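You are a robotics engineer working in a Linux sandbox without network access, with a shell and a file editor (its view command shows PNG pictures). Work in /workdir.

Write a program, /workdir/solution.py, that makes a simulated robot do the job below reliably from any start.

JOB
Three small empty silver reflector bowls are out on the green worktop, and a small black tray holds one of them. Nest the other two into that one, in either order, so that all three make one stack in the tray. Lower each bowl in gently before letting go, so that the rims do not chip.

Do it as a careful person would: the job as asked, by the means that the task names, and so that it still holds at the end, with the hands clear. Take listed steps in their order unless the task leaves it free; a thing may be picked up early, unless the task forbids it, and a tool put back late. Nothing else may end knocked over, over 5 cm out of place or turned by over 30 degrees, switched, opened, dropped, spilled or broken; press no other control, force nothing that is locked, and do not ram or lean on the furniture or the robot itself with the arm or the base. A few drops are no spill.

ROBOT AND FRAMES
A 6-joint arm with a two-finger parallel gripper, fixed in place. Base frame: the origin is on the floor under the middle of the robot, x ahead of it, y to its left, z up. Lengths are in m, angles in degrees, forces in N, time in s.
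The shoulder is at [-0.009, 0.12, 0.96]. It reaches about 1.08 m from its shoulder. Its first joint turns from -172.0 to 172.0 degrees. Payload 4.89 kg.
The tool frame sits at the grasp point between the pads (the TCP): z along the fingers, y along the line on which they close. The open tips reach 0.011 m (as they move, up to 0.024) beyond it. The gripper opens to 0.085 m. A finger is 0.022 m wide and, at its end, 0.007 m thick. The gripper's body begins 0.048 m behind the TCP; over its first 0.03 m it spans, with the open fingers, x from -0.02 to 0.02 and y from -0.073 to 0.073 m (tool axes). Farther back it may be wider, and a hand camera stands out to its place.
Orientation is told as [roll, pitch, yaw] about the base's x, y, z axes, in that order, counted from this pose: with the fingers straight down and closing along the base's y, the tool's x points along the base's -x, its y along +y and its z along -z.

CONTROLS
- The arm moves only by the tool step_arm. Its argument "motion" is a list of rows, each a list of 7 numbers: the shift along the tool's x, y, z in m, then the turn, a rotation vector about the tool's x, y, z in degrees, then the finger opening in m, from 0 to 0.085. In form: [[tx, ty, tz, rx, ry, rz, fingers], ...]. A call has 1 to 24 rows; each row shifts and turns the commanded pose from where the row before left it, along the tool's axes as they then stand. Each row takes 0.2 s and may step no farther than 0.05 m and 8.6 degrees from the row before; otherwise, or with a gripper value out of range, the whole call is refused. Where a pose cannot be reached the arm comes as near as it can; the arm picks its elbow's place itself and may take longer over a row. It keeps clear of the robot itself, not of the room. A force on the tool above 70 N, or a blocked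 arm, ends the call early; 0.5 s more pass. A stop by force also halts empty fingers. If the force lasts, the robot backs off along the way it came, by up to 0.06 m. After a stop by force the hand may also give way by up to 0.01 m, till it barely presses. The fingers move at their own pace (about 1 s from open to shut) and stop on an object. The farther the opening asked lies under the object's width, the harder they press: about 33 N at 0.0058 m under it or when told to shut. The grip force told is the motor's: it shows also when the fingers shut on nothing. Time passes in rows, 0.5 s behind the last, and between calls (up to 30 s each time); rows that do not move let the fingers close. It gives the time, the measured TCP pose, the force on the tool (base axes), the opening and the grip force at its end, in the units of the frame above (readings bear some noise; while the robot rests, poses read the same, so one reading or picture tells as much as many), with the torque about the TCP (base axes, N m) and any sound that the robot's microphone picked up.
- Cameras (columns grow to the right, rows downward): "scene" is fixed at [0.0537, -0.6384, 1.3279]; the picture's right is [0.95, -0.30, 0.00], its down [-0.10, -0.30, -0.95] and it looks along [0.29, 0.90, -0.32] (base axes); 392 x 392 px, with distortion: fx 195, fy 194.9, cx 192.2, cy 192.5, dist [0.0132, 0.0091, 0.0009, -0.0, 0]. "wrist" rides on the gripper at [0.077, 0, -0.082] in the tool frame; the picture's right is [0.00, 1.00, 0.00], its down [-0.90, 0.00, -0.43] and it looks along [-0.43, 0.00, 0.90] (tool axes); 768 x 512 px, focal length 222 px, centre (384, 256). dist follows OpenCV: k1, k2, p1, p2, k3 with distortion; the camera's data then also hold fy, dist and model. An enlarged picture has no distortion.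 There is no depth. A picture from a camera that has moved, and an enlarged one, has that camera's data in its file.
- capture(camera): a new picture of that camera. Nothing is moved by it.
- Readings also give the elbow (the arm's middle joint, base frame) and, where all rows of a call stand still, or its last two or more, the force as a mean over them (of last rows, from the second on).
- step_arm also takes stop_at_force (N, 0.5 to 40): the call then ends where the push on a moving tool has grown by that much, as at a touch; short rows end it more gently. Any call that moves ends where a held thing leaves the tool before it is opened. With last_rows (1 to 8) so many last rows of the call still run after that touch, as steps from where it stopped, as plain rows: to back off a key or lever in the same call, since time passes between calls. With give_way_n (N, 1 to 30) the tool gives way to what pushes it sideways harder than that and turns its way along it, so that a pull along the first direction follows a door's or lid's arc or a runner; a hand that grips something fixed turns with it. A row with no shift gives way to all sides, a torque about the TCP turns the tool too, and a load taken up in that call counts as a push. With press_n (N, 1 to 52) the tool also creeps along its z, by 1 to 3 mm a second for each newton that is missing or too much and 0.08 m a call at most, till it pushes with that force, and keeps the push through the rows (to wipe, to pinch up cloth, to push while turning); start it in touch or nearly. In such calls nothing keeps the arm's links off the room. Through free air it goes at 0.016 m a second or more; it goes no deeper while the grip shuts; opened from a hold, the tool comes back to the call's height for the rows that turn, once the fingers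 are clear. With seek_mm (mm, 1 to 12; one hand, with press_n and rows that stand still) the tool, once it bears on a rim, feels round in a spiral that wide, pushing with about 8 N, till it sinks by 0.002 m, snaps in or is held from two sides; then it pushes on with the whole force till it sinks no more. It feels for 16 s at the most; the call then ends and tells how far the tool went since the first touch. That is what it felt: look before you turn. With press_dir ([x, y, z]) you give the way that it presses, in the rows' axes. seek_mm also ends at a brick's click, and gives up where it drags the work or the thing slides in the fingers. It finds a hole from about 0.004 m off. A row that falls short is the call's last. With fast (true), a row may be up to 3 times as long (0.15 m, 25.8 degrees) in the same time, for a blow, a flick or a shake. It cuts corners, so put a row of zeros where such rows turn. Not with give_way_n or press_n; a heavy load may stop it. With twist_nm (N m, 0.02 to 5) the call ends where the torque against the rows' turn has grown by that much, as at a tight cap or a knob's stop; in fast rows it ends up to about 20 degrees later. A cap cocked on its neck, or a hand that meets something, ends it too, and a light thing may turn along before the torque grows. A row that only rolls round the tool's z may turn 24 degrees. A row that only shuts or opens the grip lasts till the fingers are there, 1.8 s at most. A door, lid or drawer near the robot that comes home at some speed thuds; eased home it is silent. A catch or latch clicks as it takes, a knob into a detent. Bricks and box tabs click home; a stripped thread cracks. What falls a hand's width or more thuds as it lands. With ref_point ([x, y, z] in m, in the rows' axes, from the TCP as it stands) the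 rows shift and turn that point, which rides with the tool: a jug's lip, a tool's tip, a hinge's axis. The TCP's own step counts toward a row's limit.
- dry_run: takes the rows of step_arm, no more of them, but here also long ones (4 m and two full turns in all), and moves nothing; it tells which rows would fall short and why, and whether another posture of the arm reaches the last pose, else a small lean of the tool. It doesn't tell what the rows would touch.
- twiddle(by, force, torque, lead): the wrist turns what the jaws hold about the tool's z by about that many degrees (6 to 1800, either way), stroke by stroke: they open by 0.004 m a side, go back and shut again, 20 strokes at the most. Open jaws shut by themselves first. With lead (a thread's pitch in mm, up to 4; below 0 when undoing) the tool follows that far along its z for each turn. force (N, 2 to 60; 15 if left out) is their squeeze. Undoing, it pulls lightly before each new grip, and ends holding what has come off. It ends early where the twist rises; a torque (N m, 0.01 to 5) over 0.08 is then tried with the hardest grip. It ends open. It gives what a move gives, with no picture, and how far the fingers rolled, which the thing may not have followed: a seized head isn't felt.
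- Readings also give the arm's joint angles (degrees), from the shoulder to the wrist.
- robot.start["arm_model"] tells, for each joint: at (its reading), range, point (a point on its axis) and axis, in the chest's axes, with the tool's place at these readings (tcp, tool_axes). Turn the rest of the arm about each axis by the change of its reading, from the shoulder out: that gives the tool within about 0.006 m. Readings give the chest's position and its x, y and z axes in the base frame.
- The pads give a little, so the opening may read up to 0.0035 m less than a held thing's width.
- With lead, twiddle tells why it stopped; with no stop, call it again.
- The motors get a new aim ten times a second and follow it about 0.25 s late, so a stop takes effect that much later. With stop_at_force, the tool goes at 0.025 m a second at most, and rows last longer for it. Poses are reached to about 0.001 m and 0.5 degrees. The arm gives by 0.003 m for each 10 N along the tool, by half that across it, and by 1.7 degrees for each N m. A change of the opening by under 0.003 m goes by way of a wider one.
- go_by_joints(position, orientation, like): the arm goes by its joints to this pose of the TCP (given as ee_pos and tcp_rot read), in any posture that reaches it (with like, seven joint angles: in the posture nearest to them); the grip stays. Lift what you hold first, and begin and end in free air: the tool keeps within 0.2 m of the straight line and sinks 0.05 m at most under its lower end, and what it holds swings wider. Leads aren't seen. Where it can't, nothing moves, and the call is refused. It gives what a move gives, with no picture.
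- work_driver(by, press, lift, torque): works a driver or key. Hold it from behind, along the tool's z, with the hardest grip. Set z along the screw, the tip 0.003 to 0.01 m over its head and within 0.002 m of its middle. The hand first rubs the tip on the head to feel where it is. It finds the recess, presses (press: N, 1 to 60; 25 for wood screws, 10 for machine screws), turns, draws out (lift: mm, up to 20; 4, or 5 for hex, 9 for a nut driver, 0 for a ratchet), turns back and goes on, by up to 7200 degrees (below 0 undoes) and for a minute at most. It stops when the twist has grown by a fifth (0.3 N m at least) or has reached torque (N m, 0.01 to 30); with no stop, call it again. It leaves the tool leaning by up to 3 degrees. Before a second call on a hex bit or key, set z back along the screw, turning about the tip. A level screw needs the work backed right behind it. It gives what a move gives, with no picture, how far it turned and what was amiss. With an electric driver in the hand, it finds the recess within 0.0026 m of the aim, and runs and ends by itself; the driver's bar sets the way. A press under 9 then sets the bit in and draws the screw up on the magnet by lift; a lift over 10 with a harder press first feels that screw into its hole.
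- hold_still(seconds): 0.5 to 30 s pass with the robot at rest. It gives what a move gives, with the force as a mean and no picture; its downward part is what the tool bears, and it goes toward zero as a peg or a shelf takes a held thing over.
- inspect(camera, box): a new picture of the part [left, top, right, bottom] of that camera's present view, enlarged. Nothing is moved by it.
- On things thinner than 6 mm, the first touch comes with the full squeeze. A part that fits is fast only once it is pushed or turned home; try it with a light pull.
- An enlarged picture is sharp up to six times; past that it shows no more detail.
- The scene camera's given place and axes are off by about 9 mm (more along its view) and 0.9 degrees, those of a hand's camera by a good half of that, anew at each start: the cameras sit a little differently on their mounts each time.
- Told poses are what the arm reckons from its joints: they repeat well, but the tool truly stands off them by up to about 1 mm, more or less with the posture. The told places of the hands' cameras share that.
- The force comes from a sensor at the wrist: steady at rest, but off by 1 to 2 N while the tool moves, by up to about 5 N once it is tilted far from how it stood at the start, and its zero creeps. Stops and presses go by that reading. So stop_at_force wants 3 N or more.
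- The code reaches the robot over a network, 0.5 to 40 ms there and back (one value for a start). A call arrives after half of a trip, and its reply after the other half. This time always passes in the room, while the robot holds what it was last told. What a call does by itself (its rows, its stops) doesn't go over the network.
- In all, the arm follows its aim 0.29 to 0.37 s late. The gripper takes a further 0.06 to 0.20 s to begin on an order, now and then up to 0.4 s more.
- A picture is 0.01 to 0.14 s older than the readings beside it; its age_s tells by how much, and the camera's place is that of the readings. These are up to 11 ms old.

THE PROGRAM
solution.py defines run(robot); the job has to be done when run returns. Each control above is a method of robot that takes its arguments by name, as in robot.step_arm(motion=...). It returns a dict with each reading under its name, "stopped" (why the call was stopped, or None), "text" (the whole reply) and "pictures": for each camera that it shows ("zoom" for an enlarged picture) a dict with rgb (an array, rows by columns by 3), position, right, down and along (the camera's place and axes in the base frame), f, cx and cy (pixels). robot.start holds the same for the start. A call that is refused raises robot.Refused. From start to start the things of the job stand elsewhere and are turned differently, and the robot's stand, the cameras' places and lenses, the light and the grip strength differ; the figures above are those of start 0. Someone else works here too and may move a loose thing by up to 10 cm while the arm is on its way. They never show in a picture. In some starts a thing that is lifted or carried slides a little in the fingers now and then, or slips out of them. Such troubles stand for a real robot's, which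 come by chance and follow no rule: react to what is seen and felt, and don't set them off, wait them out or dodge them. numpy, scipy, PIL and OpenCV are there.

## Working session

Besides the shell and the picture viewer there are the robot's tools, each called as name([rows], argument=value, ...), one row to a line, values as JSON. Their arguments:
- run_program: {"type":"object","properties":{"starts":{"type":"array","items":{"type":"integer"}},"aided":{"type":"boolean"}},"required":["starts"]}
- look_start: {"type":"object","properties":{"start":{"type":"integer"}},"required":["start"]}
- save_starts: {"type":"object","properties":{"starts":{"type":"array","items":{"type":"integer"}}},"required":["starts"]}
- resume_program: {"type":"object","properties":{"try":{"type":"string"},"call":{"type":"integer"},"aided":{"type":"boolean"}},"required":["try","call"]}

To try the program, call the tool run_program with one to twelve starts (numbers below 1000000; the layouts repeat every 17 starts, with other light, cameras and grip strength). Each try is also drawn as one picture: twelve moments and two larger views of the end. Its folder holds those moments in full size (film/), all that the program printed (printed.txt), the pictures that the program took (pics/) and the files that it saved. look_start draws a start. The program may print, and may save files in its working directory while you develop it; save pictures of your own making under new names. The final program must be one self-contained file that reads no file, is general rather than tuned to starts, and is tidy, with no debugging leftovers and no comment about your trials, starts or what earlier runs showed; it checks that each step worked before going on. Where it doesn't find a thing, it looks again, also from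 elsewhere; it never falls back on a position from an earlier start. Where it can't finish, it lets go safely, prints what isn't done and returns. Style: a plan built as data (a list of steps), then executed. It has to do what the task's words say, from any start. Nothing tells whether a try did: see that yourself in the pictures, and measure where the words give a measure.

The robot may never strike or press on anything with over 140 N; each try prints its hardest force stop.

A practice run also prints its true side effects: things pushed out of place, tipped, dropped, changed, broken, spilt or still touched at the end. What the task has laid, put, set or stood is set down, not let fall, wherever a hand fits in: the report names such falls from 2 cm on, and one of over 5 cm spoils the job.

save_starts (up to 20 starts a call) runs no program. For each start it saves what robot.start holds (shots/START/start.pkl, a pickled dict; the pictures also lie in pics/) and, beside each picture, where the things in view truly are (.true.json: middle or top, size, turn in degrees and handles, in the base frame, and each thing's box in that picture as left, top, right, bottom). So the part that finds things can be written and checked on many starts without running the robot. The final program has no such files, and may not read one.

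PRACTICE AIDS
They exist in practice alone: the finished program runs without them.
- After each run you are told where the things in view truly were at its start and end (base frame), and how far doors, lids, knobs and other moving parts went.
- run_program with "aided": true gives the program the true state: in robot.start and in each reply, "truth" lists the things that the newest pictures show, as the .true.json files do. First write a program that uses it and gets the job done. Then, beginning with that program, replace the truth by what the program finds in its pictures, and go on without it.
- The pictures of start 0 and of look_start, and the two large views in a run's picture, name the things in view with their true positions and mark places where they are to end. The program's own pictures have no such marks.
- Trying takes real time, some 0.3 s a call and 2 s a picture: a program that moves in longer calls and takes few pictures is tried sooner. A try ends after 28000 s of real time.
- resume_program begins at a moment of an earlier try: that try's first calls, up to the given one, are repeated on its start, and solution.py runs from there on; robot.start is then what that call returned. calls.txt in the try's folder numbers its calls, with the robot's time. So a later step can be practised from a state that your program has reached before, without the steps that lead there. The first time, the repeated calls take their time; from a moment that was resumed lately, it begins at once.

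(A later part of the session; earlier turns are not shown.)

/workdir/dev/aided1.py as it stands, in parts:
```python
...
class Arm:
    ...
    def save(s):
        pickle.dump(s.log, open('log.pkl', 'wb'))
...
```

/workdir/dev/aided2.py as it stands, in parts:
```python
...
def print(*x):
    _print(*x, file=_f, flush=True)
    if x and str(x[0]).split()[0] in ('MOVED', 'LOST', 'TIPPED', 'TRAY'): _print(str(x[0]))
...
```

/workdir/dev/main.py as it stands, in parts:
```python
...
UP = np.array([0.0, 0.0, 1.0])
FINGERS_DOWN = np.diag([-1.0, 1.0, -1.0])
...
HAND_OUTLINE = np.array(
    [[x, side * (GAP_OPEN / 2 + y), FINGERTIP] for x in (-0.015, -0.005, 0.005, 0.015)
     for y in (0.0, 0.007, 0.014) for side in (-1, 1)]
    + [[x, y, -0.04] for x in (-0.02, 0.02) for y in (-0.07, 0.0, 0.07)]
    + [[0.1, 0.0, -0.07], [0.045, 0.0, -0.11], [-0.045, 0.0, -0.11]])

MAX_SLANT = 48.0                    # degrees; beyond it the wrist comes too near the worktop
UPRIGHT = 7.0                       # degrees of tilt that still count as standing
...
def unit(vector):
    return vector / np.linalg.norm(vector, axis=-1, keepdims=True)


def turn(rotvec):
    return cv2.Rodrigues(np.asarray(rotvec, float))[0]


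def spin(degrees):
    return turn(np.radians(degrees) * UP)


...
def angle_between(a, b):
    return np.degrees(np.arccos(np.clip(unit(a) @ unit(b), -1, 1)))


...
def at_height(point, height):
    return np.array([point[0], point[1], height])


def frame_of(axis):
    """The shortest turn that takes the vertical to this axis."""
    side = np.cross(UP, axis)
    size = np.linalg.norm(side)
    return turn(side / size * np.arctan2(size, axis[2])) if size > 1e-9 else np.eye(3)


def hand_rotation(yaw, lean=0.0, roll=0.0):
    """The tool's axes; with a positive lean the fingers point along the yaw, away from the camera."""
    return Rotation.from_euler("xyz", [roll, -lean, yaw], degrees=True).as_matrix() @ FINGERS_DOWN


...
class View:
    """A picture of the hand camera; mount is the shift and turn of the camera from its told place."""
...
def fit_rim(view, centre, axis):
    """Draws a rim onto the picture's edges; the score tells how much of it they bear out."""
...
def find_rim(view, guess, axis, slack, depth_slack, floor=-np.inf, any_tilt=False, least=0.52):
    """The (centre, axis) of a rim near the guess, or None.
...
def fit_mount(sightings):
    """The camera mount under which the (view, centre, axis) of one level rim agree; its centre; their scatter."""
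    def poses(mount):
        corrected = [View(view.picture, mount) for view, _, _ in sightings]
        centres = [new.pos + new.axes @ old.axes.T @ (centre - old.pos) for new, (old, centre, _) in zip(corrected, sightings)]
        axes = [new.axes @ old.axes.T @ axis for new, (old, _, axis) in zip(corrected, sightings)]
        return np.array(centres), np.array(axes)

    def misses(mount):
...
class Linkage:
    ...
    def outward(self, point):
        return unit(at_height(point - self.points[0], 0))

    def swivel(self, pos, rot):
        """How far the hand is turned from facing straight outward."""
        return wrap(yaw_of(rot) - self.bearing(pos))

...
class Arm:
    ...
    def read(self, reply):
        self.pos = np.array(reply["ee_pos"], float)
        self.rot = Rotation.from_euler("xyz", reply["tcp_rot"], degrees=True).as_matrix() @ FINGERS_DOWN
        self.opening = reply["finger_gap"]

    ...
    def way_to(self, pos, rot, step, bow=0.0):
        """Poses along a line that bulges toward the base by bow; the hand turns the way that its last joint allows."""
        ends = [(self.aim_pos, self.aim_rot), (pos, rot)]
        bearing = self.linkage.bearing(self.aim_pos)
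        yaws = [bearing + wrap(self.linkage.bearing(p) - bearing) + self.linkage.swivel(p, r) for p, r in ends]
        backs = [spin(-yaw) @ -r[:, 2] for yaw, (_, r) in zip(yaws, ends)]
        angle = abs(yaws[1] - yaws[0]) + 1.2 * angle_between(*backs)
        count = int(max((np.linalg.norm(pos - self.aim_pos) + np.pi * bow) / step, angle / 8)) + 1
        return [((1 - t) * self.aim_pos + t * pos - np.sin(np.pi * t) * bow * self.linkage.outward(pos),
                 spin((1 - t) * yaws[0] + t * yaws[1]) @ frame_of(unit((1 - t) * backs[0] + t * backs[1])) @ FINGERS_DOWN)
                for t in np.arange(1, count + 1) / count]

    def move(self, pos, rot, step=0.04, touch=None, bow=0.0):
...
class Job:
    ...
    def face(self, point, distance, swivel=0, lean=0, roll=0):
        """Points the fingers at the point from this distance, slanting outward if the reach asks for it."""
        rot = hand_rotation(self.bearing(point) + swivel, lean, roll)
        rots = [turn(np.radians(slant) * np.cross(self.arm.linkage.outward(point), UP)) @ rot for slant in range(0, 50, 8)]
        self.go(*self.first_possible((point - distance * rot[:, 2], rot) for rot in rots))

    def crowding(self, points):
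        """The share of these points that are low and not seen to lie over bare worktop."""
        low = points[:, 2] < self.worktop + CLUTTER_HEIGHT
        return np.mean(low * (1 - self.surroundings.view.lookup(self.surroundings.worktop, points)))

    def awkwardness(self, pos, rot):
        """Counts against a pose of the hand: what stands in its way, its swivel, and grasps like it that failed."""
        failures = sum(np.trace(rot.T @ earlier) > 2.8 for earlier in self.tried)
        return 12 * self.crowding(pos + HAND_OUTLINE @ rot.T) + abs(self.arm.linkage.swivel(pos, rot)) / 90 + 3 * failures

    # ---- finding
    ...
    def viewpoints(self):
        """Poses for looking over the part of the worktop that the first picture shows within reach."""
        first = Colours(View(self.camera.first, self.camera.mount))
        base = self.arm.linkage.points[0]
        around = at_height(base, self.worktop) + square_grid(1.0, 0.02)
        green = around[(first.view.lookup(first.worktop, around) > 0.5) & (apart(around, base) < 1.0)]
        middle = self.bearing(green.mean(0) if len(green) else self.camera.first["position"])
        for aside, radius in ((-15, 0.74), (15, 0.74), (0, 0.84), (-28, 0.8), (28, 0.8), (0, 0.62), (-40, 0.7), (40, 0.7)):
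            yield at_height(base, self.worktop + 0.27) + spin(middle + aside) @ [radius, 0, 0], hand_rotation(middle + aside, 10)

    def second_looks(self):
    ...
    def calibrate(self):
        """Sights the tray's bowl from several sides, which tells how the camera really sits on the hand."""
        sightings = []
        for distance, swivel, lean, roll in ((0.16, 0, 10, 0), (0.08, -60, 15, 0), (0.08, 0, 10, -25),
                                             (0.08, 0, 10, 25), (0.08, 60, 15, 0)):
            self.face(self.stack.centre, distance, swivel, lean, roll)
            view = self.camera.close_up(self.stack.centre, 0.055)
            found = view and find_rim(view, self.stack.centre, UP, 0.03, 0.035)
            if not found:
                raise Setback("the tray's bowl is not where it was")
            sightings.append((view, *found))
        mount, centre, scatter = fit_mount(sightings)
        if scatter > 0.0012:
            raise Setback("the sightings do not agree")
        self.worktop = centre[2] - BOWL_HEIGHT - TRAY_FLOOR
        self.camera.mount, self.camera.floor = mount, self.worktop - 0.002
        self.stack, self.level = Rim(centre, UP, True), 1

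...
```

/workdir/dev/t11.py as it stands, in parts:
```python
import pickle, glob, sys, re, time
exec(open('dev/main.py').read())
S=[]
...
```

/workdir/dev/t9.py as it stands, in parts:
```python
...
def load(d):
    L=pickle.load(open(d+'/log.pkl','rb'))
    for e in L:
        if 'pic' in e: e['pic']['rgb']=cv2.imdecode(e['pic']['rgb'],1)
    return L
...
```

```bash
cd /workdir && python3 - <<'E'
p='dev/main.py'; s=open(p).read()
def rep(a,b):
    global s
    assert s.count(a)==1,(a,s.count(a)); s=s.replace(a,b)
rep('''        corrected = [View(view.picture, mount) for view, _, _ in sightings]
        centres = [new.pos + new.axes @ old.axes.T @ (centre - old.pos) for new, (old, centre, _) in zip(corrected, sightings)]
        axes = [new.axes @ old.axes.T @ axis for new, (old, _, axis) in zip(corrected, sightings)]
        return np.array(centres), np.array(axes)
''','''        centres, axes = [], []
        for old, centre, axis in sightings:
            new = View(old.picture, mount)
            centres.append(new.pos + new.axes @ old.axes.T @ (centre - old.pos))
            axes.append(new.axes @ old.axes.T @ axis)
        return np.array(centres), np.array(axes)
''')
rep('''        return [((1 - t) * self.aim_pos + t * pos - np.sin(np.pi * t) * bow * self.linkage.outward(pos),
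                 spin((1 - t) * yaws[0] + t * yaws[1]) @ frame_of(unit((1 - t) * backs[0] + t * backs[1])) @ FINGERS_DOWN)
                for t in np.arange(1, count + 1) / count]
''','''        return [(blend(self.aim_pos, pos, t) - np.sin(np.pi * t) * bow * self.linkage.outward(pos),
                 spin(blend(*yaws, t)) @ frame_of(unit(blend(*backs, t))) @ FINGERS_DOWN)
                for t in np.arange(1, count + 1) / count]
''')
rep('''def turn(rotvec):
''','''def blend(first, last, share):
    return (1 - share) * first + share * last


def turn(rotvec):
''')
rep('''        rots = [turn(np.radians(slant) * np.cross(self.arm.linkage.outward(point), UP)) @ rot for slant in range(0, 50, 8)]
''','''        sideways = np.cross(self.arm.linkage.outward(point), UP)
        rots = [turn(np.radians(slant) * sideways) @ rot for slant in range(0, 50, 8)]
''')
rep('''        return 12 * self.crowding(pos + HAND_OUTLINE @ rot.T) + abs(self.arm.linkage.swivel(pos, rot)) / 90 + 3 * failures
''','''        swivel = abs(self.arm.linkage.swivel(pos, rot))
        return 12 * self.crowding(pos + HAND_OUTLINE @ rot.T) + swivel / 90 + 3 * failures
''')
rep('''        for aside, radius in ((-15, 0.74), (15, 0.74), (0, 0.84), (-28, 0.8), (28, 0.8), (0, 0.62), (-40, 0.7), (40, 0.7)):
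            yield at_height(base, self.worktop + 0.27) + spin(middle + aside) @ [radius, 0, 0], hand_rotation(middle + aside, 10)
''','''        for aside, radius in SURVEY:
            pos = at_height(base, self.worktop + 0.27) + spin(middle + aside) @ [radius, 0, 0]
            yield pos, hand_rotation(middle + aside, 10)
''')
rep('''MAX_SLANT = 48.0 ''','''# (degrees aside, radius) of the places from which the worktop is searched
SURVEY = (-15, 0.74), (15, 0.74), (0, 0.84), (-28, 0.8), (28, 0.8), (0, 0.62), (-40, 0.7), (40, 0.7)
# (distance, swivel, lean, roll) of the hand in the sightings that calibrate its camera
CALIBRATION = (0.16, 0, 10, 0), (0.08, -60, 15, 0), (0.08, 0, 10, -25), (0.08, 0, 10, 25), (0.08, 60, 15, 0)

MAX_SLANT = 48.0 ''')
rep('''        for distance, swivel, lean, roll in ((0.16, 0, 10, 0), (0.08, -60, 15, 0), (0.08, 0, 10, -25),
                                             (0.08, 0, 10, 25), (0.08, 60, 15, 0)):
            self.face(self.stack.centre, distance, swivel, lean, roll)
''','''        for stance in CALIBRATION:
            self.face(self.stack.centre, *stance)
''')
open(p,'w').write(s)
import ast,re,collections
tree=ast.parse(s)
names=[n.name for n in ast.walk(tree) if isinstance(n,(ast.FunctionDef,ast.ClassDef))]
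names+=[t.id for n in tree.body if isinstance(n,ast.Assign) for t in n.targets]
names+=[a.asname or a.name for n in tree.body if isinstance(n,(ast.Import,ast.ImportFrom)) for a in n.names]
names+=list({n.attr for n in ast.walk(tree) if isinstance(n,ast.Attribute) and isinstance(n.ctx,ast.Store)})
print([n for n in names if len(re.findall(r'\b'+n+r'\b',s))<2])
E
awk 'length>120{print FILENAME": "FNR": "length}' dev/main.py; sed -n 1,62p dev/main.py; cp dev/main.py solution.py; python3 -c "import solution"
```

```text
[]
"""Nest two reflector bowls into the one that stands in the black tray.

The hand camera finds each bowl by its flat, round rim. A bowl is gripped across the rim with
the very fingertips, so that they stay above the rim of the bowl that takes it, and it is lowered
until the wrist feels it sit. Every step checks its own result; after a setback the hand is
emptied safely and the plan is taken up again from a fresh look at the tray.
"""
from collections import Counter, namedtuple
from itertools import chain, product

import cv2
import numpy as np
from scipy.optimize import least_squares
from scipy.spatial.transform import Rotation

UP = np.array([0.0, 0.0, 1.0])
FINGERS_DOWN = np.diag([-1.0, 1.0, -1.0])

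BOWLS = 3
BOWL_HEIGHT = 0.026
RIM_OUTER = 0.02285
RIM_INNER = 0.02025
CONE_DEPTH = 0.032                  # from the rim to where the bowl's walls would meet
NEST_PITCH = 0.0069                 # how much higher a nested bowl's rim lies
TRAY_FLOOR = 0.004
USUAL_BENCH = 0.75                  # aims the first looks, until the worktop is measured
CLUTTER_HEIGHT = 0.055              # allowed for other things that lie on the worktop
CLEARANCE = 0.008                   # under a carried bowl's foot

GAP_OPEN = 0.056
GAP_GRIP = 0.040
GAP_COLLAR = 0.009
FINGERTIP = 0.0215                  # beyond the TCP, with a rim between the pads
HOLD = np.array([0.0, 0.0, FINGERTIP - 0.0045])
COLLAR_HOLD = np.array([0.008, 0.0, FINGERTIP])             # at the corner of the fingertips
HAND_OUTLINE = np.array(
    [[x, side * (GAP_OPEN / 2 + y), FINGERTIP] for x in (-0.015, -0.005, 0.005, 0.015)
     for y in (0.0, 0.007, 0.014) for side in (-1, 1)]
    + [[x, y, -0.04] for x in (-0.02, 0.02) for y in (-0.07, 0.0, 0.07)]
    + [[0.1, 0.0, -0.07], [0.045, 0.0, -0.11], [-0.045, 0.0, -0.11]])

# (degrees aside, radius) of the places from which the worktop is searched
SURVEY = (-15, 0.74), (15, 0.74), (0, 0.84), (-28, 0.8), (28, 0.8), (0, 0.62), (-40, 0.7), (40, 0.7)
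# (distance, swivel, lean, roll) of the hand in the sightings that calibrate its camera
CALIBRATION = (0.16, 0, 10, 0), (0.08, -60, 15, 0), (0.08, 0, 10, -25), (0.08, 0, 10, 25), (0.08, 60, 15, 0)

MAX_SLANT = 48.0                    # degrees; beyond it the wrist comes too near the worktop
UPRIGHT = 7.0                       # degrees of tilt that still count as standing
TOPPLED = 62.0                      # degrees of tilt of a bowl on its side; more is unlikely
SURE_FIT = 0.72                     # a rim that scores this well needs no further search
TOUCH = 3.0                         # N
MAX_REPEATS = 5                     # of one and the same setback

Fit = namedtuple("Fit", "score centre axis")
Rim = namedtuple("Rim", "centre axis in_tray")
Step = namedtuple("Step", "goal action skip_from")


class Setback(Exception):
    """A step did not have the result that it should have."""
```

run_program(starts=[500162,500163,500164,500165,500166,500167,500168,500169,500170,500171,500172,500173])

```text
start 500162: the program ran to its end; ended at 84 s after 76 calls; force stops 0; side effects: none; picture: runs/018_start500162/film.png
truly, at the start (base frame, m): reflector middle [0.746, 0.586, 0.773], turned 121.0 degrees; reflector middle [0.651, 0.58, 0.777], turned -45.0 degrees; reflector middle [0.555, 0.561, 0.773], turned 161.0 degrees
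truly, at the end (base frame, m): reflector middle [0.651, 0.581, 0.784], turned 112.0 degrees; reflector middle [0.651, 0.581, 0.777], turned -44.0 degrees; reflector middle [0.651, 0.581, 0.791], turned -158.0 degrees; bit box middle [0.651, 0.58, 0.771], turned -45.0 degrees; yellow-ringed torch plug slider middle [0.831, 0.614, 0.789], slid to 0.0 (shut 0.0, open 0.016); green-ringed torch middle [0.813, 0.721, 0.783], turned -47.0 degrees; unscrewed torch middle [0.735, 0.792, 0.783], turned -44.0 degrees; yellow-ringed torch middle [0.873, 0.661, 0.783], turned 138.0 degrees; yellow-ringed torch switch middle [0.888, 0.677, 0.804], slid to -0.0 (shut 0.0, open 0.005); unscrewed torch middle [0.675, 0.852, 0.783], turned -49.0 degrees; lens ring middle [0.872, 0.776, 0.791], turned -47.0 degrees; unscrewed torch middle [0.615, 0.912, 0.783], turned -41.0 degrees; wiping cloth middle [0.97, 0.525, 0.761], its own corners [[0.874, 0.522, 0.761], [0.969, 0.439, 0.763], [1.059, 0.525, 0.764], [0.966, 0.609, 0.762]], 100% lying open; lens ring middle [0.927, 0.721, 0.791], turned 138.0 degrees
truly, parts that move: yellow-ringed torch plug slider slides from 0 (shut) to 16 (open) mm: 0 at the start, 0 to 0 on the way, 0 at the end; yellow-ringed torch switch slides from 0 (shut) to 5 (open) mm: -0 at the start, -0 to -0 on the way, -0 at the end; tester power switch turns from -12 (shut) to 12 (open) degrees: -12 at the start, -12 to -12 on the way, -12 at the end; green-ringed torch plug slider slides from 0 (shut) to 16 (open) mm: 0 at the start, 0 to 0 on the way, 0 at the end
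All 3 bowls are nested in the tray.

start 500163: the program ran to its end; ended at 88 s after 81 calls; force stops 0; side effects: none; picture: runs/018_start500163/film.png
truly, at the start (base frame, m): reflector middle [0.44, 0.933, 0.773], turned 121.0 degrees; reflector middle [0.615, 0.615, 0.777], turned -45.0 degrees; reflector middle [0.665, 0.472, 0.773], turned -176.0 degrees
truly, at the end (base frame, m): reflector middle [0.615, 0.616, 0.791], turned 101.0 degrees; reflector middle [0.615, 0.616, 0.777], turned -47.0 degrees; reflector middle [0.615, 0.616, 0.784], turned -169.0 degrees; bit box middle [0.615, 0.615, 0.771], turned -45.0 degrees; green-ringed torch middle [0.777, 0.757, 0.783], turned -47.0 degrees; unscrewed torch middle [0.7, 0.827, 0.783], turned -44.0 degrees; yellow-ringed torch middle [0.838, 0.696, 0.783], turned 138.0 degrees; yellow-ringed torch switch middle [0.852, 0.713, 0.804], slid to -0.0 (shut 0.0, open 0.005); unscrewed torch middle [0.64, 0.887, 0.783], turned -49.0 degrees; lens ring middle [0.836, 0.812, 0.791], turned -47.0 degrees; wiping cloth middle [0.935, 0.561, 0.761], its own corners [[0.839, 0.558, 0.761], [0.934, 0.474, 0.763], [1.024, 0.56, 0.764], [0.93, 0.645, 0.762]], 100% lying open; unscrewed torch middle [0.58, 0.947, 0.783], turned -41.0 degrees; lens ring middle [0.892, 0.756, 0.791], turned 138.0 degrees
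truly, parts that move: yellow-ringed torch plug slider slides from 0 (shut) to 16 (open) mm: 0 at the start, 0 to 0 on the way, 0 at the end; yellow-ringed torch switch slides from 0 (shut) to 5 (open) mm: -0 at the start, -0 to -0 on the way, -0 at the end; green-ringed torch plug slider slides from 0 (shut) to 16 (open) mm: 0 at the start, 0 to 0 on the way, 0 at the end; tester power switch turns from -12 (shut) to 12 (open) degrees: -12 at the start, -12 to -12 on the way, -12 at the end; torch plug slider slides from 0 (shut) to 16 (open) mm: 0 at the start, 0 to 0 on the way, 0 at the end
All 3 bowls are nested in the tray.

start 500164: the program ran to its end; ended at 81 s after 73 calls; force stops 0; side effects: none; picture: runs/018_start500164/film.png
truly, at the start (base frame, m): reflector middle [0.481, 0.666, 0.773], turned -169.0 degrees; reflector middle [0.615, 0.544, 0.777], turned -45.0 degrees; reflector middle [0.622, 0.378, 0.773], turned 66.0 degrees
truly, at the end (base frame, m): reflector middle [0.615, 0.545, 0.791], turned 177.0 degrees; reflector middle [0.615, 0.545, 0.777], turned -45.0 degrees; reflector middle [0.615, 0.545, 0.784], turned 79.0 degrees; bit box middle [0.615, 0.544, 0.771], turned -45.0 degrees; yellow-ringed torch plug slider middle [0.796, 0.579, 0.789], slid to 0.0 (shut 0.0, open 0.016); green-ringed torch middle [0.777, 0.686, 0.783], turned -47.0 degrees; unscrewed torch middle [0.7, 0.757, 0.783], turned -44.0 degrees; yellow-ringed torch middle [0.838, 0.626, 0.783], turned 138.0 degrees; yellow-ringed torch switch middle [0.852, 0.642, 0.804], slid to -0.0 (shut 0.0, open 0.005); unscrewed torch middle [0.64, 0.817, 0.783], turned -49.0 degrees; lens ring middle [0.836, 0.741, 0.791], turned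 -47.0 degrees; unscrewed torch middle [0.58, 0.877, 0.783], turned -41.0 degrees; wiping cloth middle [0.935, 0.49, 0.761], its own corners [[0.839, 0.487, 0.761], [0.934, 0.404, 0.763], [1.024, 0.49, 0.764], [0.93, 0.574, 0.762]], 100% lying open
truly, parts that move: yellow-ringed torch plug slider slides from 0 (shut) to 16 (open) mm: 0 at the start, 0 to 0 on the way, 0 at the end; yellow-ringed torch switch slides from 0 (shut) to 5 (open) mm: -0 at the start, -0 to -0 on the way, -0 at the end; green-ringed torch plug slider slides from 0 (shut) to 16 (open) mm: 0 at the start, 0 to 0 on the way, 0 at the end
All 3 bowls are nested in the tray.

start 500165: the program ran to its end; ended at 76 s after 73 calls; force stops 0; side effects: none; picture: runs/018_start500165/film.png
truly, at the start (base frame, m): reflector middle [0.593, 0.535, 0.773], turned 65.0 degrees; reflector middle [0.651, 0.58, 0.777], turned -45.0 degrees; reflector middle [0.692, 0.648, 0.773], turned 56.0 degrees
truly, at the end (base frame, m): reflector middle [0.651, 0.58, 0.784], turned 64.0 degrees; reflector middle [0.651, 0.58, 0.777], turned -45.0 degrees; reflector middle [0.651, 0.58, 0.792], turned 55.0 degrees; bit box middle [0.651, 0.58, 0.771], turned -45.0 degrees; green-ringed torch middle [0.813, 0.721, 0.783], turned -47.0 degrees; unscrewed torch middle [0.735, 0.792, 0.783], turned -44.0 degrees; yellow-ringed torch middle [0.873, 0.661, 0.783], turned 138.0 degrees; yellow-ringed torch switch middle [0.888, 0.677, 0.804], slid to -0.0 (shut 0.0, open 0.005); unscrewed torch middle [0.675, 0.852, 0.783], turned -49.0 degrees; lens ring middle [0.872, 0.776, 0.791], turned -47.0 degrees; unscrewed torch middle [0.615, 0.912, 0.783], turned -41.0 degrees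; wiping cloth middle [0.97, 0.525, 0.761], its own corners [[0.874, 0.522, 0.761], [0.969, 0.439, 0.763], [1.059, 0.525, 0.764], [0.966, 0.609, 0.762]], 100% lying open; lens ring middle [0.927, 0.721, 0.791], turned 138.0 degrees
truly, parts that move: yellow-ringed torch plug slider slides from 0 (shut) to 16 (open) mm: 0 at the start, 0 to 0 on the way, 0 at the end; green-ringed torch plug slider slides from 0 (shut) to 16 (open) mm: 0 at the start, 0 to 0 on the way, 0 at the end; torch plug slider slides from 0 (shut) to 16 (open) mm: 0 at the start, 0 to 0 on the way, 0 at the end; yellow-ringed torch switch slides from 0 (shut) to 5 (open) mm: -0 at the start, -0 to -0 on the way, -0 at the end
All 3 bowls are nested in the tray.

start 500166: the program ran to its end; ended at 86 s after 80 calls; force stops 0; side effects: none; picture: runs/018_start500166/film.png
truly, at the start (base frame, m): reflector middle [0.532, 0.807, 0.773], turned -119.0 degrees; reflector middle [0.651, 0.651, 0.777], turned -45.0 degrees; reflector middle [0.727, 0.492, 0.773], turned -14.0 degrees; bit box middle [0.651, 0.651, 0.771], turned -45.0 degrees
truly, at the end (base frame, m): reflector middle [0.652, 0.651, 0.791], turned -113.0 degrees; reflector middle [0.652, 0.651, 0.777], turned -46.0 degrees; reflector middle [0.652, 0.651, 0.784], turned -16.0 degrees; bit box middle [0.651, 0.651, 0.771], turned -45.0 degrees; green-ringed torch middle [0.813, 0.792, 0.783], turned -47.0 degrees; unscrewed torch middle [0.735, 0.863, 0.783], turned -44.0 degrees; yellow-ringed torch middle [0.873, 0.732, 0.783], turned 138.0 degrees; yellow-ringed torch switch middle [0.888, 0.748, 0.804], slid to -0.0 (shut 0.0, open 0.005); unscrewed torch middle [0.675, 0.923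, 0.783], turned -49.0 degrees; lens ring middle [0.872, 0.847, 0.791], turned -47.0 degrees; wiping cloth middle [0.97, 0.596, 0.761], its own corners [[0.874, 0.593, 0.761], [0.969, 0.51, 0.763], [1.059, 0.596, 0.764], [0.966, 0.68, 0.762]], 100% lying open; unscrewed torch middle [0.615, 0.983, 0.783], turned -41.0 degrees; lens ring middle [0.927, 0.792, 0.791], turned 138.0 degrees
truly, parts that move: yellow-ringed torch plug slider slides from 0 (shut) to 16 (open) mm: 0 at the start, 0 to 0 on the way, 0 at the end; yellow-ringed torch switch slides from 0 (shut) to 5 (open) mm: -0 at the start, -0 to -0 on the way, -0 at the end; green-ringed torch plug slider slides from 0 (shut) to 16 (open) mm: 0 at the start, 0 to 0 on the way, 0 at the end; torch plug slider slides from 0 (shut) to 16 (open) mm: 0 at the start, 0 to 0 on the way, 0 at the end
All 3 bowls are nested in the tray.

start 500167: the program ran to its end; ended at 128 s after 114 calls; force stops 0; side effects: none; picture: runs/018_start500167/film.png
truly, at the start (base frame, m): reflector middle [0.379, 0.899, 0.773], turned 50.0 degrees; reflector middle [0.58, 0.58, 0.777], turned -45.0 degrees; reflector middle [0.481, 0.505, 0.773], turned -175.0 degrees; bit box middle [0.58, 0.58, 0.771], turned -45.0 degrees
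truly, at the end (base frame, m): reflector middle [0.581, 0.579, 0.791], turned 26.0 degrees; reflector middle [0.581, 0.579, 0.777], turned -46.0 degrees; reflector middle [0.581, 0.579, 0.784], turned -154.0 degrees; bit box middle [0.58, 0.58, 0.771], turned -45.0 degrees; yellow-ringed torch plug slider middle [0.76, 0.614, 0.789], slid to 0.0 (shut 0.0, open 0.016); green-ringed torch middle [0.742, 0.721, 0.783], turned -47.0 degrees; unscrewed torch middle [0.665, 0.792, 0.783], turned -44.0 degrees; yellow-ringed torch middle [0.803, 0.661, 0.783], turned 138.0 degrees; yellow-ringed torch switch middle [0.817, 0.677, 0.804], slid to -0.0 (shut 0.0, open 0.005); unscrewed torch middle [0.605, 0.852, 0.783], turned -49.0 degrees; lens ring middle [0.801, 0.776, 0.791], turned -47.0 degrees; wiping cloth middle [0.9, 0.525, 0.761], its own corners [[0.803, 0.522, 0.761], [0.899, 0.439, 0.763], [0.989, 0.525, 0.764], [0.895, 0.609, 0.762]], 100% lying open; lens ring middle [0.856, 0.721, 0.791], turned 138.0 degrees; unscrewed torch middle [0.544, 0.912, 0.783], turned -41.0 degrees
truly, parts that move: yellow-ringed torch plug slider slides from 0 (shut) to 16 (open) mm: 0 at the start, 0 to 0 on the way, 0 at the end; yellow-ringed torch switch slides from 0 (shut) to 5 (open) mm: -0 at the start, -0 to -0 on the way, -0 at the end; green-ringed torch plug slider slides from 0 (shut) to 16 (open) mm: 0 at the start, 0 to 0 on the way, 0 at the end; torch plug slider slides from 0 (shut) to 16 (open) mm: 0 at the start, 0 to 0 on the way, 0 at the end
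Could not lower bowl 2 into the stack: the bowl does not sit in the stack.
All 3 bowls are nested in the tray.

start 500168: the program ran to its end; ended at 79 s after 72 calls; force stops 0; side effects: none; picture: runs/018_start500168/film.png
truly, at the start (base frame, m): reflector middle [0.564, 0.614, 0.773], turned -119.0 degrees; reflector middle [0.651, 0.58, 0.777], turned -45.0 degrees; reflector middle [0.788, 0.339, 0.773], turned -167.0 degrees
truly, at the end (base frame, m): reflector middle [0.651, 0.579, 0.784], turned -93.0 degrees; reflector middle [0.651, 0.579, 0.777], turned -46.0 degrees; reflector middle [0.651, 0.579, 0.791], turned -146.0 degrees; bit box middle [0.651, 0.58, 0.771], turned -45.0 degrees; green-ringed torch middle [0.813, 0.721, 0.783], turned -47.0 degrees; unscrewed torch middle [0.735, 0.792, 0.783], turned -44.0 degrees; yellow-ringed torch middle [0.873, 0.661, 0.783], turned 138.0 degrees; yellow-ringed torch switch middle [0.888, 0.677, 0.804], slid to -0.0 (shut 0.0, open 0.005); unscrewed torch middle [0.675, 0.852, 0.783], turned -49.0 degrees; lens ring middle [0.872, 0.776, 0.791], turned -47.0 degrees; unscrewed torch middle [0.615, 0.912, 0.783], turned -41.0 degrees; wiping cloth middle [0.97, 0.525, 0.761], its own corners [[0.874, 0.522, 0.761], [0.969, 0.439, 0.763], [1.059, 0.525, 0.764], [0.966, 0.609, 0.762]], 100% lying open
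truly, parts that move: yellow-ringed torch switch slides from 0 (shut) to 5 (open) mm: -0 at the start, -0 to -0 on the way, -0 at the end; green-ringed torch plug slider slides from 0 (shut) to 16 (open) mm: 0 at the start, 0 to 0 on the way, 0 at the end; yellow-ringed torch plug slider slides from 0 (shut) to 16 (open) mm: 0 at the start, 0 to 0 on the way, 0 at the end
All 3 bowls are nested in the tray.

start 500169: the program ran to its end; ended at 79 s after 73 calls; force stops 0; side effects: none; picture: runs/018_start500169/film.png
truly, at the start (base frame, m): reflector middle [0.482, 0.601, 0.773], turned -100.0 degrees; reflector middle [0.651, 0.58, 0.777], turned -45.0 degrees; reflector middle [0.817, 0.272, 0.773], turned 44.0 degrees
truly, at the end (base frame, m): reflector middle [0.651, 0.581, 0.784], turned -111.0 degrees; reflector middle [0.651, 0.581, 0.777], turned -46.0 degrees; reflector middle [0.651, 0.581, 0.791], turned 69.0 degrees; bit box middle [0.651, 0.58, 0.771], turned -45.0 degrees; yellow-ringed torch plug slider middle [0.831, 0.614, 0.789], slid to 0.0 (shut 0.0, open 0.016); green-ringed torch middle [0.813, 0.721, 0.783], turned -47.0 degrees; unscrewed torch middle [0.735, 0.792, 0.783], turned -44.0 degrees; yellow-ringed torch middle [0.873, 0.661, 0.783], turned 138.0 degrees; yellow-ringed torch switch middle [0.888, 0.677, 0.804], slid to -0.0 (shut 0.0, open 0.005); unscrewed torch middle [0.675, 0.852, 0.783], turned -49.0 degrees; lens ring middle [0.872, 0.776, 0.791], turned -47.0 degrees; unscrewed torch middle [0.615, 0.912, 0.783], turned -41.0 degrees; wiping cloth middle [0.97, 0.525, 0.761], its own corners [[0.874, 0.522, 0.761], [0.969, 0.439, 0.763], [1.059, 0.525, 0.764], [0.966, 0.609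, 0.762]], 100% lying open
truly, parts that move: yellow-ringed torch plug slider slides from 0 (shut) to 16 (open) mm: 0 at the start, 0 to 0 on the way, 0 at the end; yellow-ringed torch switch slides from 0 (shut) to 5 (open) mm: -0 at the start, -0 to -0 on the way, -0 at the end; tester power switch turns from -12 (shut) to 12 (open) degrees: -12 at the start, -12 to -12 on the way, -12 at the end; green-ringed torch plug slider slides from 0 (shut) to 16 (open) mm: 0 at the start, 0 to 0 on the way, 0 at the end; torch plug slider slides from 0 (shut) to 16 (open) mm: 0 at the start, 0 to 0 on the way, 0 at the end
All 3 bowls are nested in the tray.

start 500170: the program ran to its end; ended at 89 s after 78 calls; force stops 0; side effects: none; picture: runs/018_start500170/film.png
truly, at the start (base frame, m): reflector middle [0.436, 0.766, 0.773], turned 26.0 degrees; reflector middle [0.721, 0.58, 0.777], turned -45.0 degrees; reflector middle [0.912, 0.406, 0.773], turned 26.0 degrees
truly, at the end (base frame, m): reflector middle [0.722, 0.58, 0.79], turned 1.0 degrees; reflector middle [0.722, 0.58, 0.777], turned -44.0 degrees; reflector middle [0.722, 0.58, 0.783], turned 46.0 degrees; bit box middle [0.721, 0.58, 0.771], turned -45.0 degrees; yellow-ringed torch plug slider middle [0.902, 0.614, 0.789], slid to 0.0 (shut 0.0, open 0.016); green-ringed torch middle [0.884, 0.721, 0.783], turned -47.0 degrees; unscrewed torch middle [0.806, 0.792, 0.783], turned -44.0 degrees; yellow-ringed torch middle [0.944, 0.661, 0.783], turned 138.0 degrees; yellow-ringed torch switch middle [0.958, 0.677, 0.804], slid to -0.0 (shut 0.0, open 0.005); unscrewed torch middle [0.746, 0.852, 0.783], turned -49.0 degrees; unscrewed torch middle [0.686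, 0.912, 0.783], turned -41.0 degrees; lens ring middle [0.942, 0.776, 0.791], turned -47.0 degrees
truly, parts that move: yellow-ringed torch switch slides from 0 (shut) to 5 (open) mm: -0 at the start, -0 to -0 on the way, -0 at the end; yellow-ringed torch plug slider slides from 0 (shut) to 16 (open) mm: 0 at the start, 0 to 0 on the way, 0 at the end; green-ringed torch plug slider slides from 0 (shut) to 16 (open) mm: 0 at the start, 0 to 0 on the way, 0 at the end; tester power switch turns from -12 (shut) to 12 (open) degrees: -12 at the start, -12 to -12 on the way, -12 at the end; torch plug slider slides from 0 (shut) to 16 (open) mm: 0 at the start, 0 to 0 on the way, 0 at the end
All 3 bowls are nested in the tray.

start 500171: the program ran to its end; ended at 93 s after 87 calls; force stops 0; side effects: none; picture: runs/018_start500171/film.png
truly, at the start (base frame, m): reflector middle [0.527, 0.622, 0.773], turned 102.0 degrees; reflector middle [0.721, 0.58, 0.777], turned -45.0 degrees; reflector middle [0.687, 0.665, 0.773], turned 5.0 degrees
truly, at the end (base frame, m): reflector middle [0.721, 0.58, 0.783], turned 90.0 degrees; reflector middle [0.721, 0.581, 0.777], turned -45.0 degrees; reflector middle [0.721, 0.58, 0.79], turned -45.0 degrees; bit box middle [0.721, 0.58, 0.771], turned -45.0 degrees; yellow-ringed torch plug slider middle [0.902, 0.615, 0.789], slid to 0.0 (shut 0.0, open 0.016); green-ringed torch middle [0.883, 0.722, 0.783], turned -47.0 degrees; unscrewed torch middle [0.806, 0.792, 0.783], turned -44.0 degrees; yellow-ringed torch middle [0.944, 0.661, 0.783], turned 138.0 degrees; yellow-ringed torch switch middle [0.958, 0.678, 0.804], slid to -0.0 (shut 0.0, open 0.005); unscrewed torch middle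 [0.746, 0.852, 0.783], turned -49.0 degrees; unscrewed torch middle [0.685, 0.912, 0.783], turned -41.0 degrees; lens ring middle [0.942, 0.777, 0.791], turned -47.0 degrees
truly, parts that move: yellow-ringed torch plug slider slides from 0 (shut) to 16 (open) mm: 0 at the start, 0 to 0 on the way, 0 at the end; yellow-ringed torch switch slides from 0 (shut) to 5 (open) mm: -0 at the start, -0 to -0 on the way, -0 at the end; green-ringed torch plug slider slides from 0 (shut) to 16 (open) mm: 0 at the start, 0 to 0 on the way, 0 at the end; torch plug slider slides from 0 (shut) to 16 (open) mm: 0 at the start, 0 to 0 on the way, 0 at the end
All 3 bowls are nested in the tray.

start 500172: the program ran to its end; ended at 86 s after 81 calls; force stops 0; side effects: none; picture: runs/018_start500172/film.png
truly, at the start (base frame, m): reflector middle [0.445, 0.815, 0.773], turned -19.0 degrees; reflector middle [0.651, 0.58, 0.777], turned -45.0 degrees; reflector middle [0.569, 0.536, 0.773], turned -54.0 degrees
truly, at the end (base frame, m): reflector middle [0.649, 0.579, 0.79], turned -54.0 degrees; reflector middle [0.649, 0.579, 0.777], turned -45.0 degrees; reflector middle [0.649, 0.579, 0.783], turned -45.0 degrees; bit box middle [0.651, 0.58, 0.771], turned -45.0 degrees; yellow-ringed torch plug slider middle [0.831, 0.614, 0.789], slid to 0.0 (shut 0.0, open 0.016); green-ringed torch middle [0.813, 0.721, 0.783], turned -47.0 degrees; unscrewed torch middle [0.735, 0.792, 0.783], turned -44.0 degrees; yellow-ringed torch middle [0.873, 0.661, 0.783], turned 138.0 degrees; yellow-ringed torch switch middle [0.888, 0.677, 0.804], slid to -0.0 (shut 0.0, open 0.005); unscrewed torch middle [0.675, 0.852, 0.783], turned -49.0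 degrees; lens ring middle [0.872, 0.776, 0.791], turned -47.0 degrees; unscrewed torch middle [0.615, 0.912, 0.783], turned -41.0 degrees; wiping cloth middle [0.97, 0.525, 0.761], its own corners [[0.874, 0.522, 0.761], [0.969, 0.439, 0.763], [1.059, 0.525, 0.764], [0.966, 0.609, 0.762]], 100% lying open
truly, parts that move: yellow-ringed torch plug slider slides from 0 (shut) to 16 (open) mm: 0 at the start, 0 to 0 on the way, 0 at the end; yellow-ringed torch switch slides from 0 (shut) to 5 (open) mm: -0 at the start, -0 to -0 on the way, -0 at the end; green-ringed torch plug slider slides from 0 (shut) to 16 (open) mm: 0 at the start, 0 to 0 on the way, 0 at the end; tester power switch turns from -12 (shut) to 12 (open) degrees: -12 at the start, -12 to -12 on the way, -12 at the end; torch plug slider slides from 0 (shut) to 16 (open) mm: 0 at the start, 0 to 0 on the way, 0 at the end
All 3 bowls are nested in the tray.

start 500173: the program ran to its end; ended at 77 s after 72 calls; force stops 0; side effects: none; picture: runs/018_start500173/film.png
truly, at the start (base frame, m): reflector middle [0.567, 0.642, 0.773], turned -81.0 degrees; reflector middle [0.651, 0.58, 0.777], turned -45.0 degrees; reflector middle [0.61, 0.454, 0.773], turned -158.0 degrees; bit box middle [0.651, 0.58, 0.771], turned -45.0 degrees
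truly, at the end (base frame, m): reflector middle [0.65, 0.58, 0.783], turned -89.0 degrees; reflector middle [0.65, 0.58, 0.777], turned -44.0 degrees; reflector middle [0.65, 0.58, 0.791], turned -154.0 degrees; bit box middle [0.651, 0.58, 0.771], turned -45.0 degrees; yellow-ringed torch plug slider middle [0.831, 0.614, 0.789], slid to 0.0 (shut 0.0, open 0.016); green-ringed torch middle [0.813, 0.721, 0.783], turned -47.0 degrees; unscrewed torch middle [0.735, 0.792, 0.783], turned -44.0 degrees; yellow-ringed torch middle [0.873, 0.661, 0.783], turned 138.0 degrees; yellow-ringed torch switch middle [0.888, 0.677, 0.804], slid to -0.0 (shut 0.0, open 0.005); unscrewed torch middle [0.675, 0.852, 0.783], turned -49.0 degrees; unscrewed torch middle [0.615, 0.912, 0.783], turned -41.0 degrees; wiping cloth middle [0.97, 0.525, 0.761], its own corners [[0.874, 0.522, 0.761], [0.969, 0.439, 0.763], [1.059, 0.525, 0.764], [0.966, 0.609, 0.762]], 100% lying open
truly, parts that move: yellow-ringed torch plug slider slides from 0 (shut) to 16 (open) mm: 0 at the start, 0 to 0 on the way, 0 at the end; tester power switch turns from -12 (shut) to 12 (open) degrees: -12 at the start, -12 to -12 on the way, -12 at the end; green-ringed torch plug slider slides from 0 (shut) to 16 (open) mm: 0 at the start, 0 to 0 on the way, 0 at the end; yellow-ringed torch switch slides from 0 (shut) to 5 (open) mm: -0 at the start, -0 to -0 on the way, -0 at the end
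All 3 bowls are nested in the tray.
```

```bash
cd /workdir; sed -n 28,70p runs/018_start500167/calls.txt | cut -c1-260; ls runs/018_start500167/pics | tr '\n' ' '; cat runs/018_start500167/printed.txt
```

```text
28 30.0 s inspect
29 32.3 s step_arm
30 32.3 s inspect
31 34.8 s step_arm
32 34.8 s inspect
33 37.3 s step_arm
34 38.6 s step_arm
35 38.6 s inspect
36 38.9 s inspect
37 40.3 s step_arm
38 40.4 s inspect
39 42.7 s step_arm
40 42.7 s inspect
41 45.8 s step_arm
42 47.2 s step_arm
43 47.3 s capture
44 49.0 s step_arm
45 50.9 s step_arm
46 53.2 s step_arm
47 56.6 s step_arm
48 57.9 s step_arm
49 59.6 s step_arm
50 61.1 s step_arm
51 61.1 s capture
52 61.2 s inspect
53 63.0 s step_arm
54 63.0 s capture
55 63.1 s inspect
56 65.5 s step_arm
57 65.5 s inspect
58 68.2 s step_arm
59 68.2 s inspect
60 69.6 s step_arm
61 69.7 s inspect
62 71.5 s step_arm
63 71.6 s inspect
64 73.6 s step_arm
65 74.9 s step_arm
66 75.0 s inspect
67 75.2 s inspect
68 76.6 s step_arm
69 76.7 s inspect
70 78.9 s step_arm
000_scene.json 000_scene.png 000_wrist.json 000_wrist.png 002_wrist.json 002_wrist.png 003_zoom.json 003_zoom.png 004_zoom.json 004_zoom.png 005_zoom.json 005_zoom.png 008_wrist.json 008_wrist.png 009_zoom.json 009_zoom.png 011_zoom.json 011_zoom.png 013_zoom.json 013_zoom.png 016_zoom.json 016_zoom.png 018_zoom.json 018_zoom.png 021_zoom.json 021_zoom.png 023_wrist.json 023_wrist.png 024_zoom.json 024_zoom.png 027_wrist.json 027_wrist.png 028_zoom.json 028_zoom.png 030_zoom.json 030_zoom.png 032_zoom.json 032_zoom.png 035_zoom.json 035_zoom.png 037_zoom.json 037_zoom.png 041_zoom.json 041_zoom.png 042_zoom.json 042_zoom.png 044_zoom.json 044_zoom.png 047_zoom.json 047_zoom.png 050_wrist.json 050_wrist.png 060_wrist.json 060_wrist.png 061_zoom.json 061_zoom.png 064_wrist.json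 064_wrist.png 065_zoom.json 065_zoom.png 067_zoom.json 067_zoom.png 070_zoom.json 070_zoom.png 072_zoom.json 072_zoom.png 074_zoom.json 074_zoom.png 078_zoom.json 078_zoom.png 079_zoom.json 079_zoom.png 081_zoom.json 081_zoom.png 084_zoom.json 084_zoom.png 090_wrist.json 090_wrist.png 091_zoom.json 091_zoom.png 094_wrist.json 094_wrist.png 095_zoom.json 095_zoom.png 096_zoom.json 096_zoom.png 098_wrist.json 098_wrist.png 099_zoom.json 099_zoom.png 100_zoom.json 100_zoom.png 101_zoom.json 101_zoom.png 102_zoom.json 102_zoom.png 103_zoom.json 103_zoom.png 106_wrist.json 106_wrist.png 107_zoom.json 107_zoom.png 109_zoom.json 109_zoom.png 111_zoom.json 111_zoom.png 114_zoom.json 114_zoom.png 116_zoom.json 116_zoom.png 120_zoom.json 120_zoom.png 121_zoom.json 121_zoom.png 123_zoom.json 123_zoom.png 125_zoom.json 125_zoom.png 131_wrist.json 131_wrist.png 132_zoom.json 132_zoom.png Could not lower bowl 2 into the stack: the bowl does not sit in the stack.
All 3 bowls are nested in the tray.
```

View /workdir/runs/018_start500167/film.png

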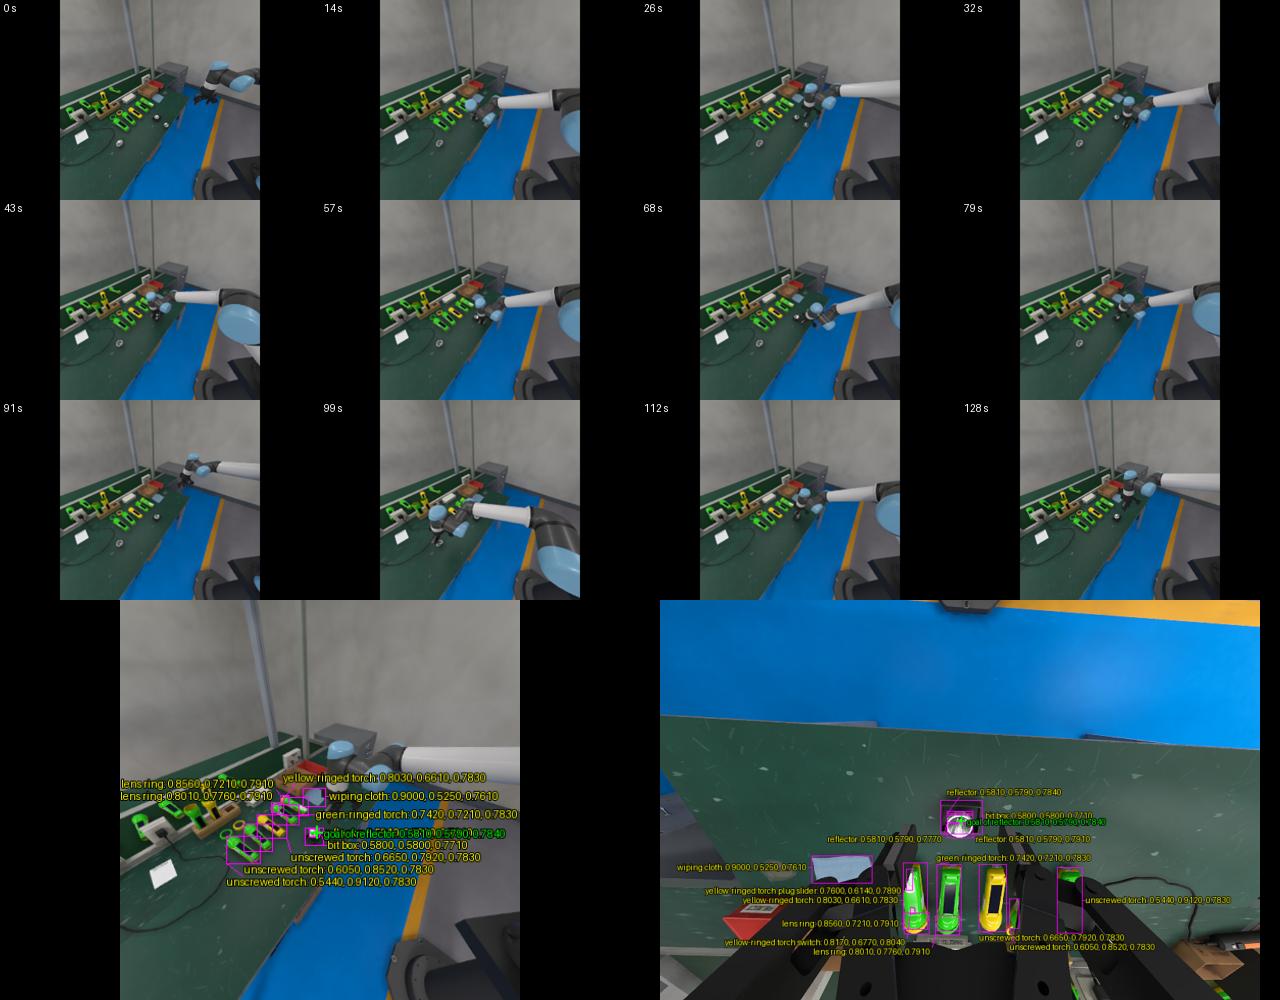

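```bash
cd /workdir && cat runs/018_start500167/pics/047_zoom.json | head -c 900; echo; cat > dev/t15.py <<'E'
import sys, json, numpy as np, cv2
sys.path.insert(0,'dev'); import main as M
from PIL import Image
d='runs/018_start500167/pics/'
def pic(n,k='zoom'):
    j=json.load(open(f'{d}{n:03d}_{k}.json')); p={k:(np.array(v) if isinstance(v,list) else v) for k,v in j.items()}
    p['rgb']=np.array(Image.open(f'{d}{n:03d}_{k}.png').convert('RGB')); return p
S=[]
for n in (11,13,16,18,21):
    v=M.View(pic(n),np.zeros(6)); S.append((v,*M.find_rim(v,np.array([.58,.58,.79]),M.UP,0.03,0.035)))
mount,c,sc=M.fit_mount(S); print(mount.round(4),c.round(4),sc)
for n in (35,37,41,42,44,47,72,74,78,79,81,84):
    p=pic(n); v=M.View(p,mount)
    ray=M.unit(v.axes@np.r_[(v.size/2-v.middle)/v.f,1]); g=v.pos+ray*0.125
    best=None
    for dist in (0.11,0.125,0.14,0.16):
        r=M.find_rim(v,v.pos+ray*dist,M.UP,0.02,0.012)
        if r:
            f=M.fit_rim(v,*r)
            if best is None or f.score>best.score: best=f
    print(n,'cam',p['position'].round(4),'rim',best.centre.round(4),'s%.2f tilt %.1f'%(best.score,M.angle_between(best.axis,M.UP)),'in cam mm',((best.centre-v.pos)@v.axes*1000).round(1))
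print(pic(50,'wrist')['position'])
ims=[cv2.resize(pic(n)['rgb'],(400,400)) for n in (35,37,41,42,44,47)]
Image.fromarray(np.vstack([np.hstack(ims[:3]),np.hstack(ims[3:])])).save('dev/m.png')
E
python3 dev/t15.py
```

```text
{"position": [0.5177, 0.5397, 0.8993], "right": [-0.7323, 0.6507, -0.2006], "down": [0.5453, 0.7368, 0.3997], "along": [0.4079, 0.1834, -0.8944], "f": 784.7, "cx": 373.4, "cy": 130.6, "age_s": 0.036}
[ 0.0013  0.0018  0.0051  0.0021  0.0039 -0.0016] [0.5799 0.5794 0.7906] 0.0001750170714112064
35 cam [0.4319 0.4458 0.8856] rim [0.4812 0.5046 0.7861] s0.90 tilt 0.4 in cam mm [ -1.5  25.4 117.5]
37 cam [0.4318 0.4457 0.9238] rim [0.4798 0.5028 0.8273] s0.85 tilt 7.3 in cam mm [ -1.6  24.5 114. ]
41 cam [0.5406 0.5537 0.9226] rim [0.5988 0.601  0.8263] s0.84 tilt 0.2 in cam mm [ -1.6  24.5 114.1]
42 cam [0.5407 0.5536 0.9227] rim [0.5798 0.5797 0.7906] s0.85 tilt 0.2 in cam mm [  3.  -16.4 134.3]
44 cam [0.5219 0.5318 0.9212] rim [0.5812 0.581  0.8237] s0.66 tilt 2.1 in cam mm [ -1.   25.9 116. ]
47 cam [0.5177 0.5397 0.8993] rim [0.5794 0.5801 0.8044] s0.77 tilt 0.2 in cam mm [ -1.6  23.9 112.4]
72 cam [0.4304 0.461  0.8511] rim [0.5197 0.5203 0.7865] s0.82 tilt 0.3 in cam mm [ -1.6  25.  117.2]
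74 cam [0.4304 0.4612 0.8885] rim [0.5197 0.5205 0.8239] s0.76 tilt 0.3 in cam mm [ -1.6  25.  117.2]
78 cam [0.5283 0.5192 0.8889] rim [0.6    0.5992 0.8247] s0.81 tilt 0.1 in cam mm [ -1.6  25.  117.2]
79 cam [0.5283 0.5191 0.8889] rim [0.5815 0.5782 0.7904] s0.88 tilt 0.1 in cam mm [ -2.  -19.  120.3]
81 cam [0.5096 0.4977 0.8891] rim [0.5813 0.5777 0.8248] s0.80 tilt 0.1 in cam mm [ -1.6  25.  117.2]
84 cam [0.5095 0.4978 0.8685] rim [0.5814 0.578  0.8044] s0.79 tilt 2.7 in cam mm [ -1.5  25.3 117.3]
[0.5176 0.5397 0.9198]
```

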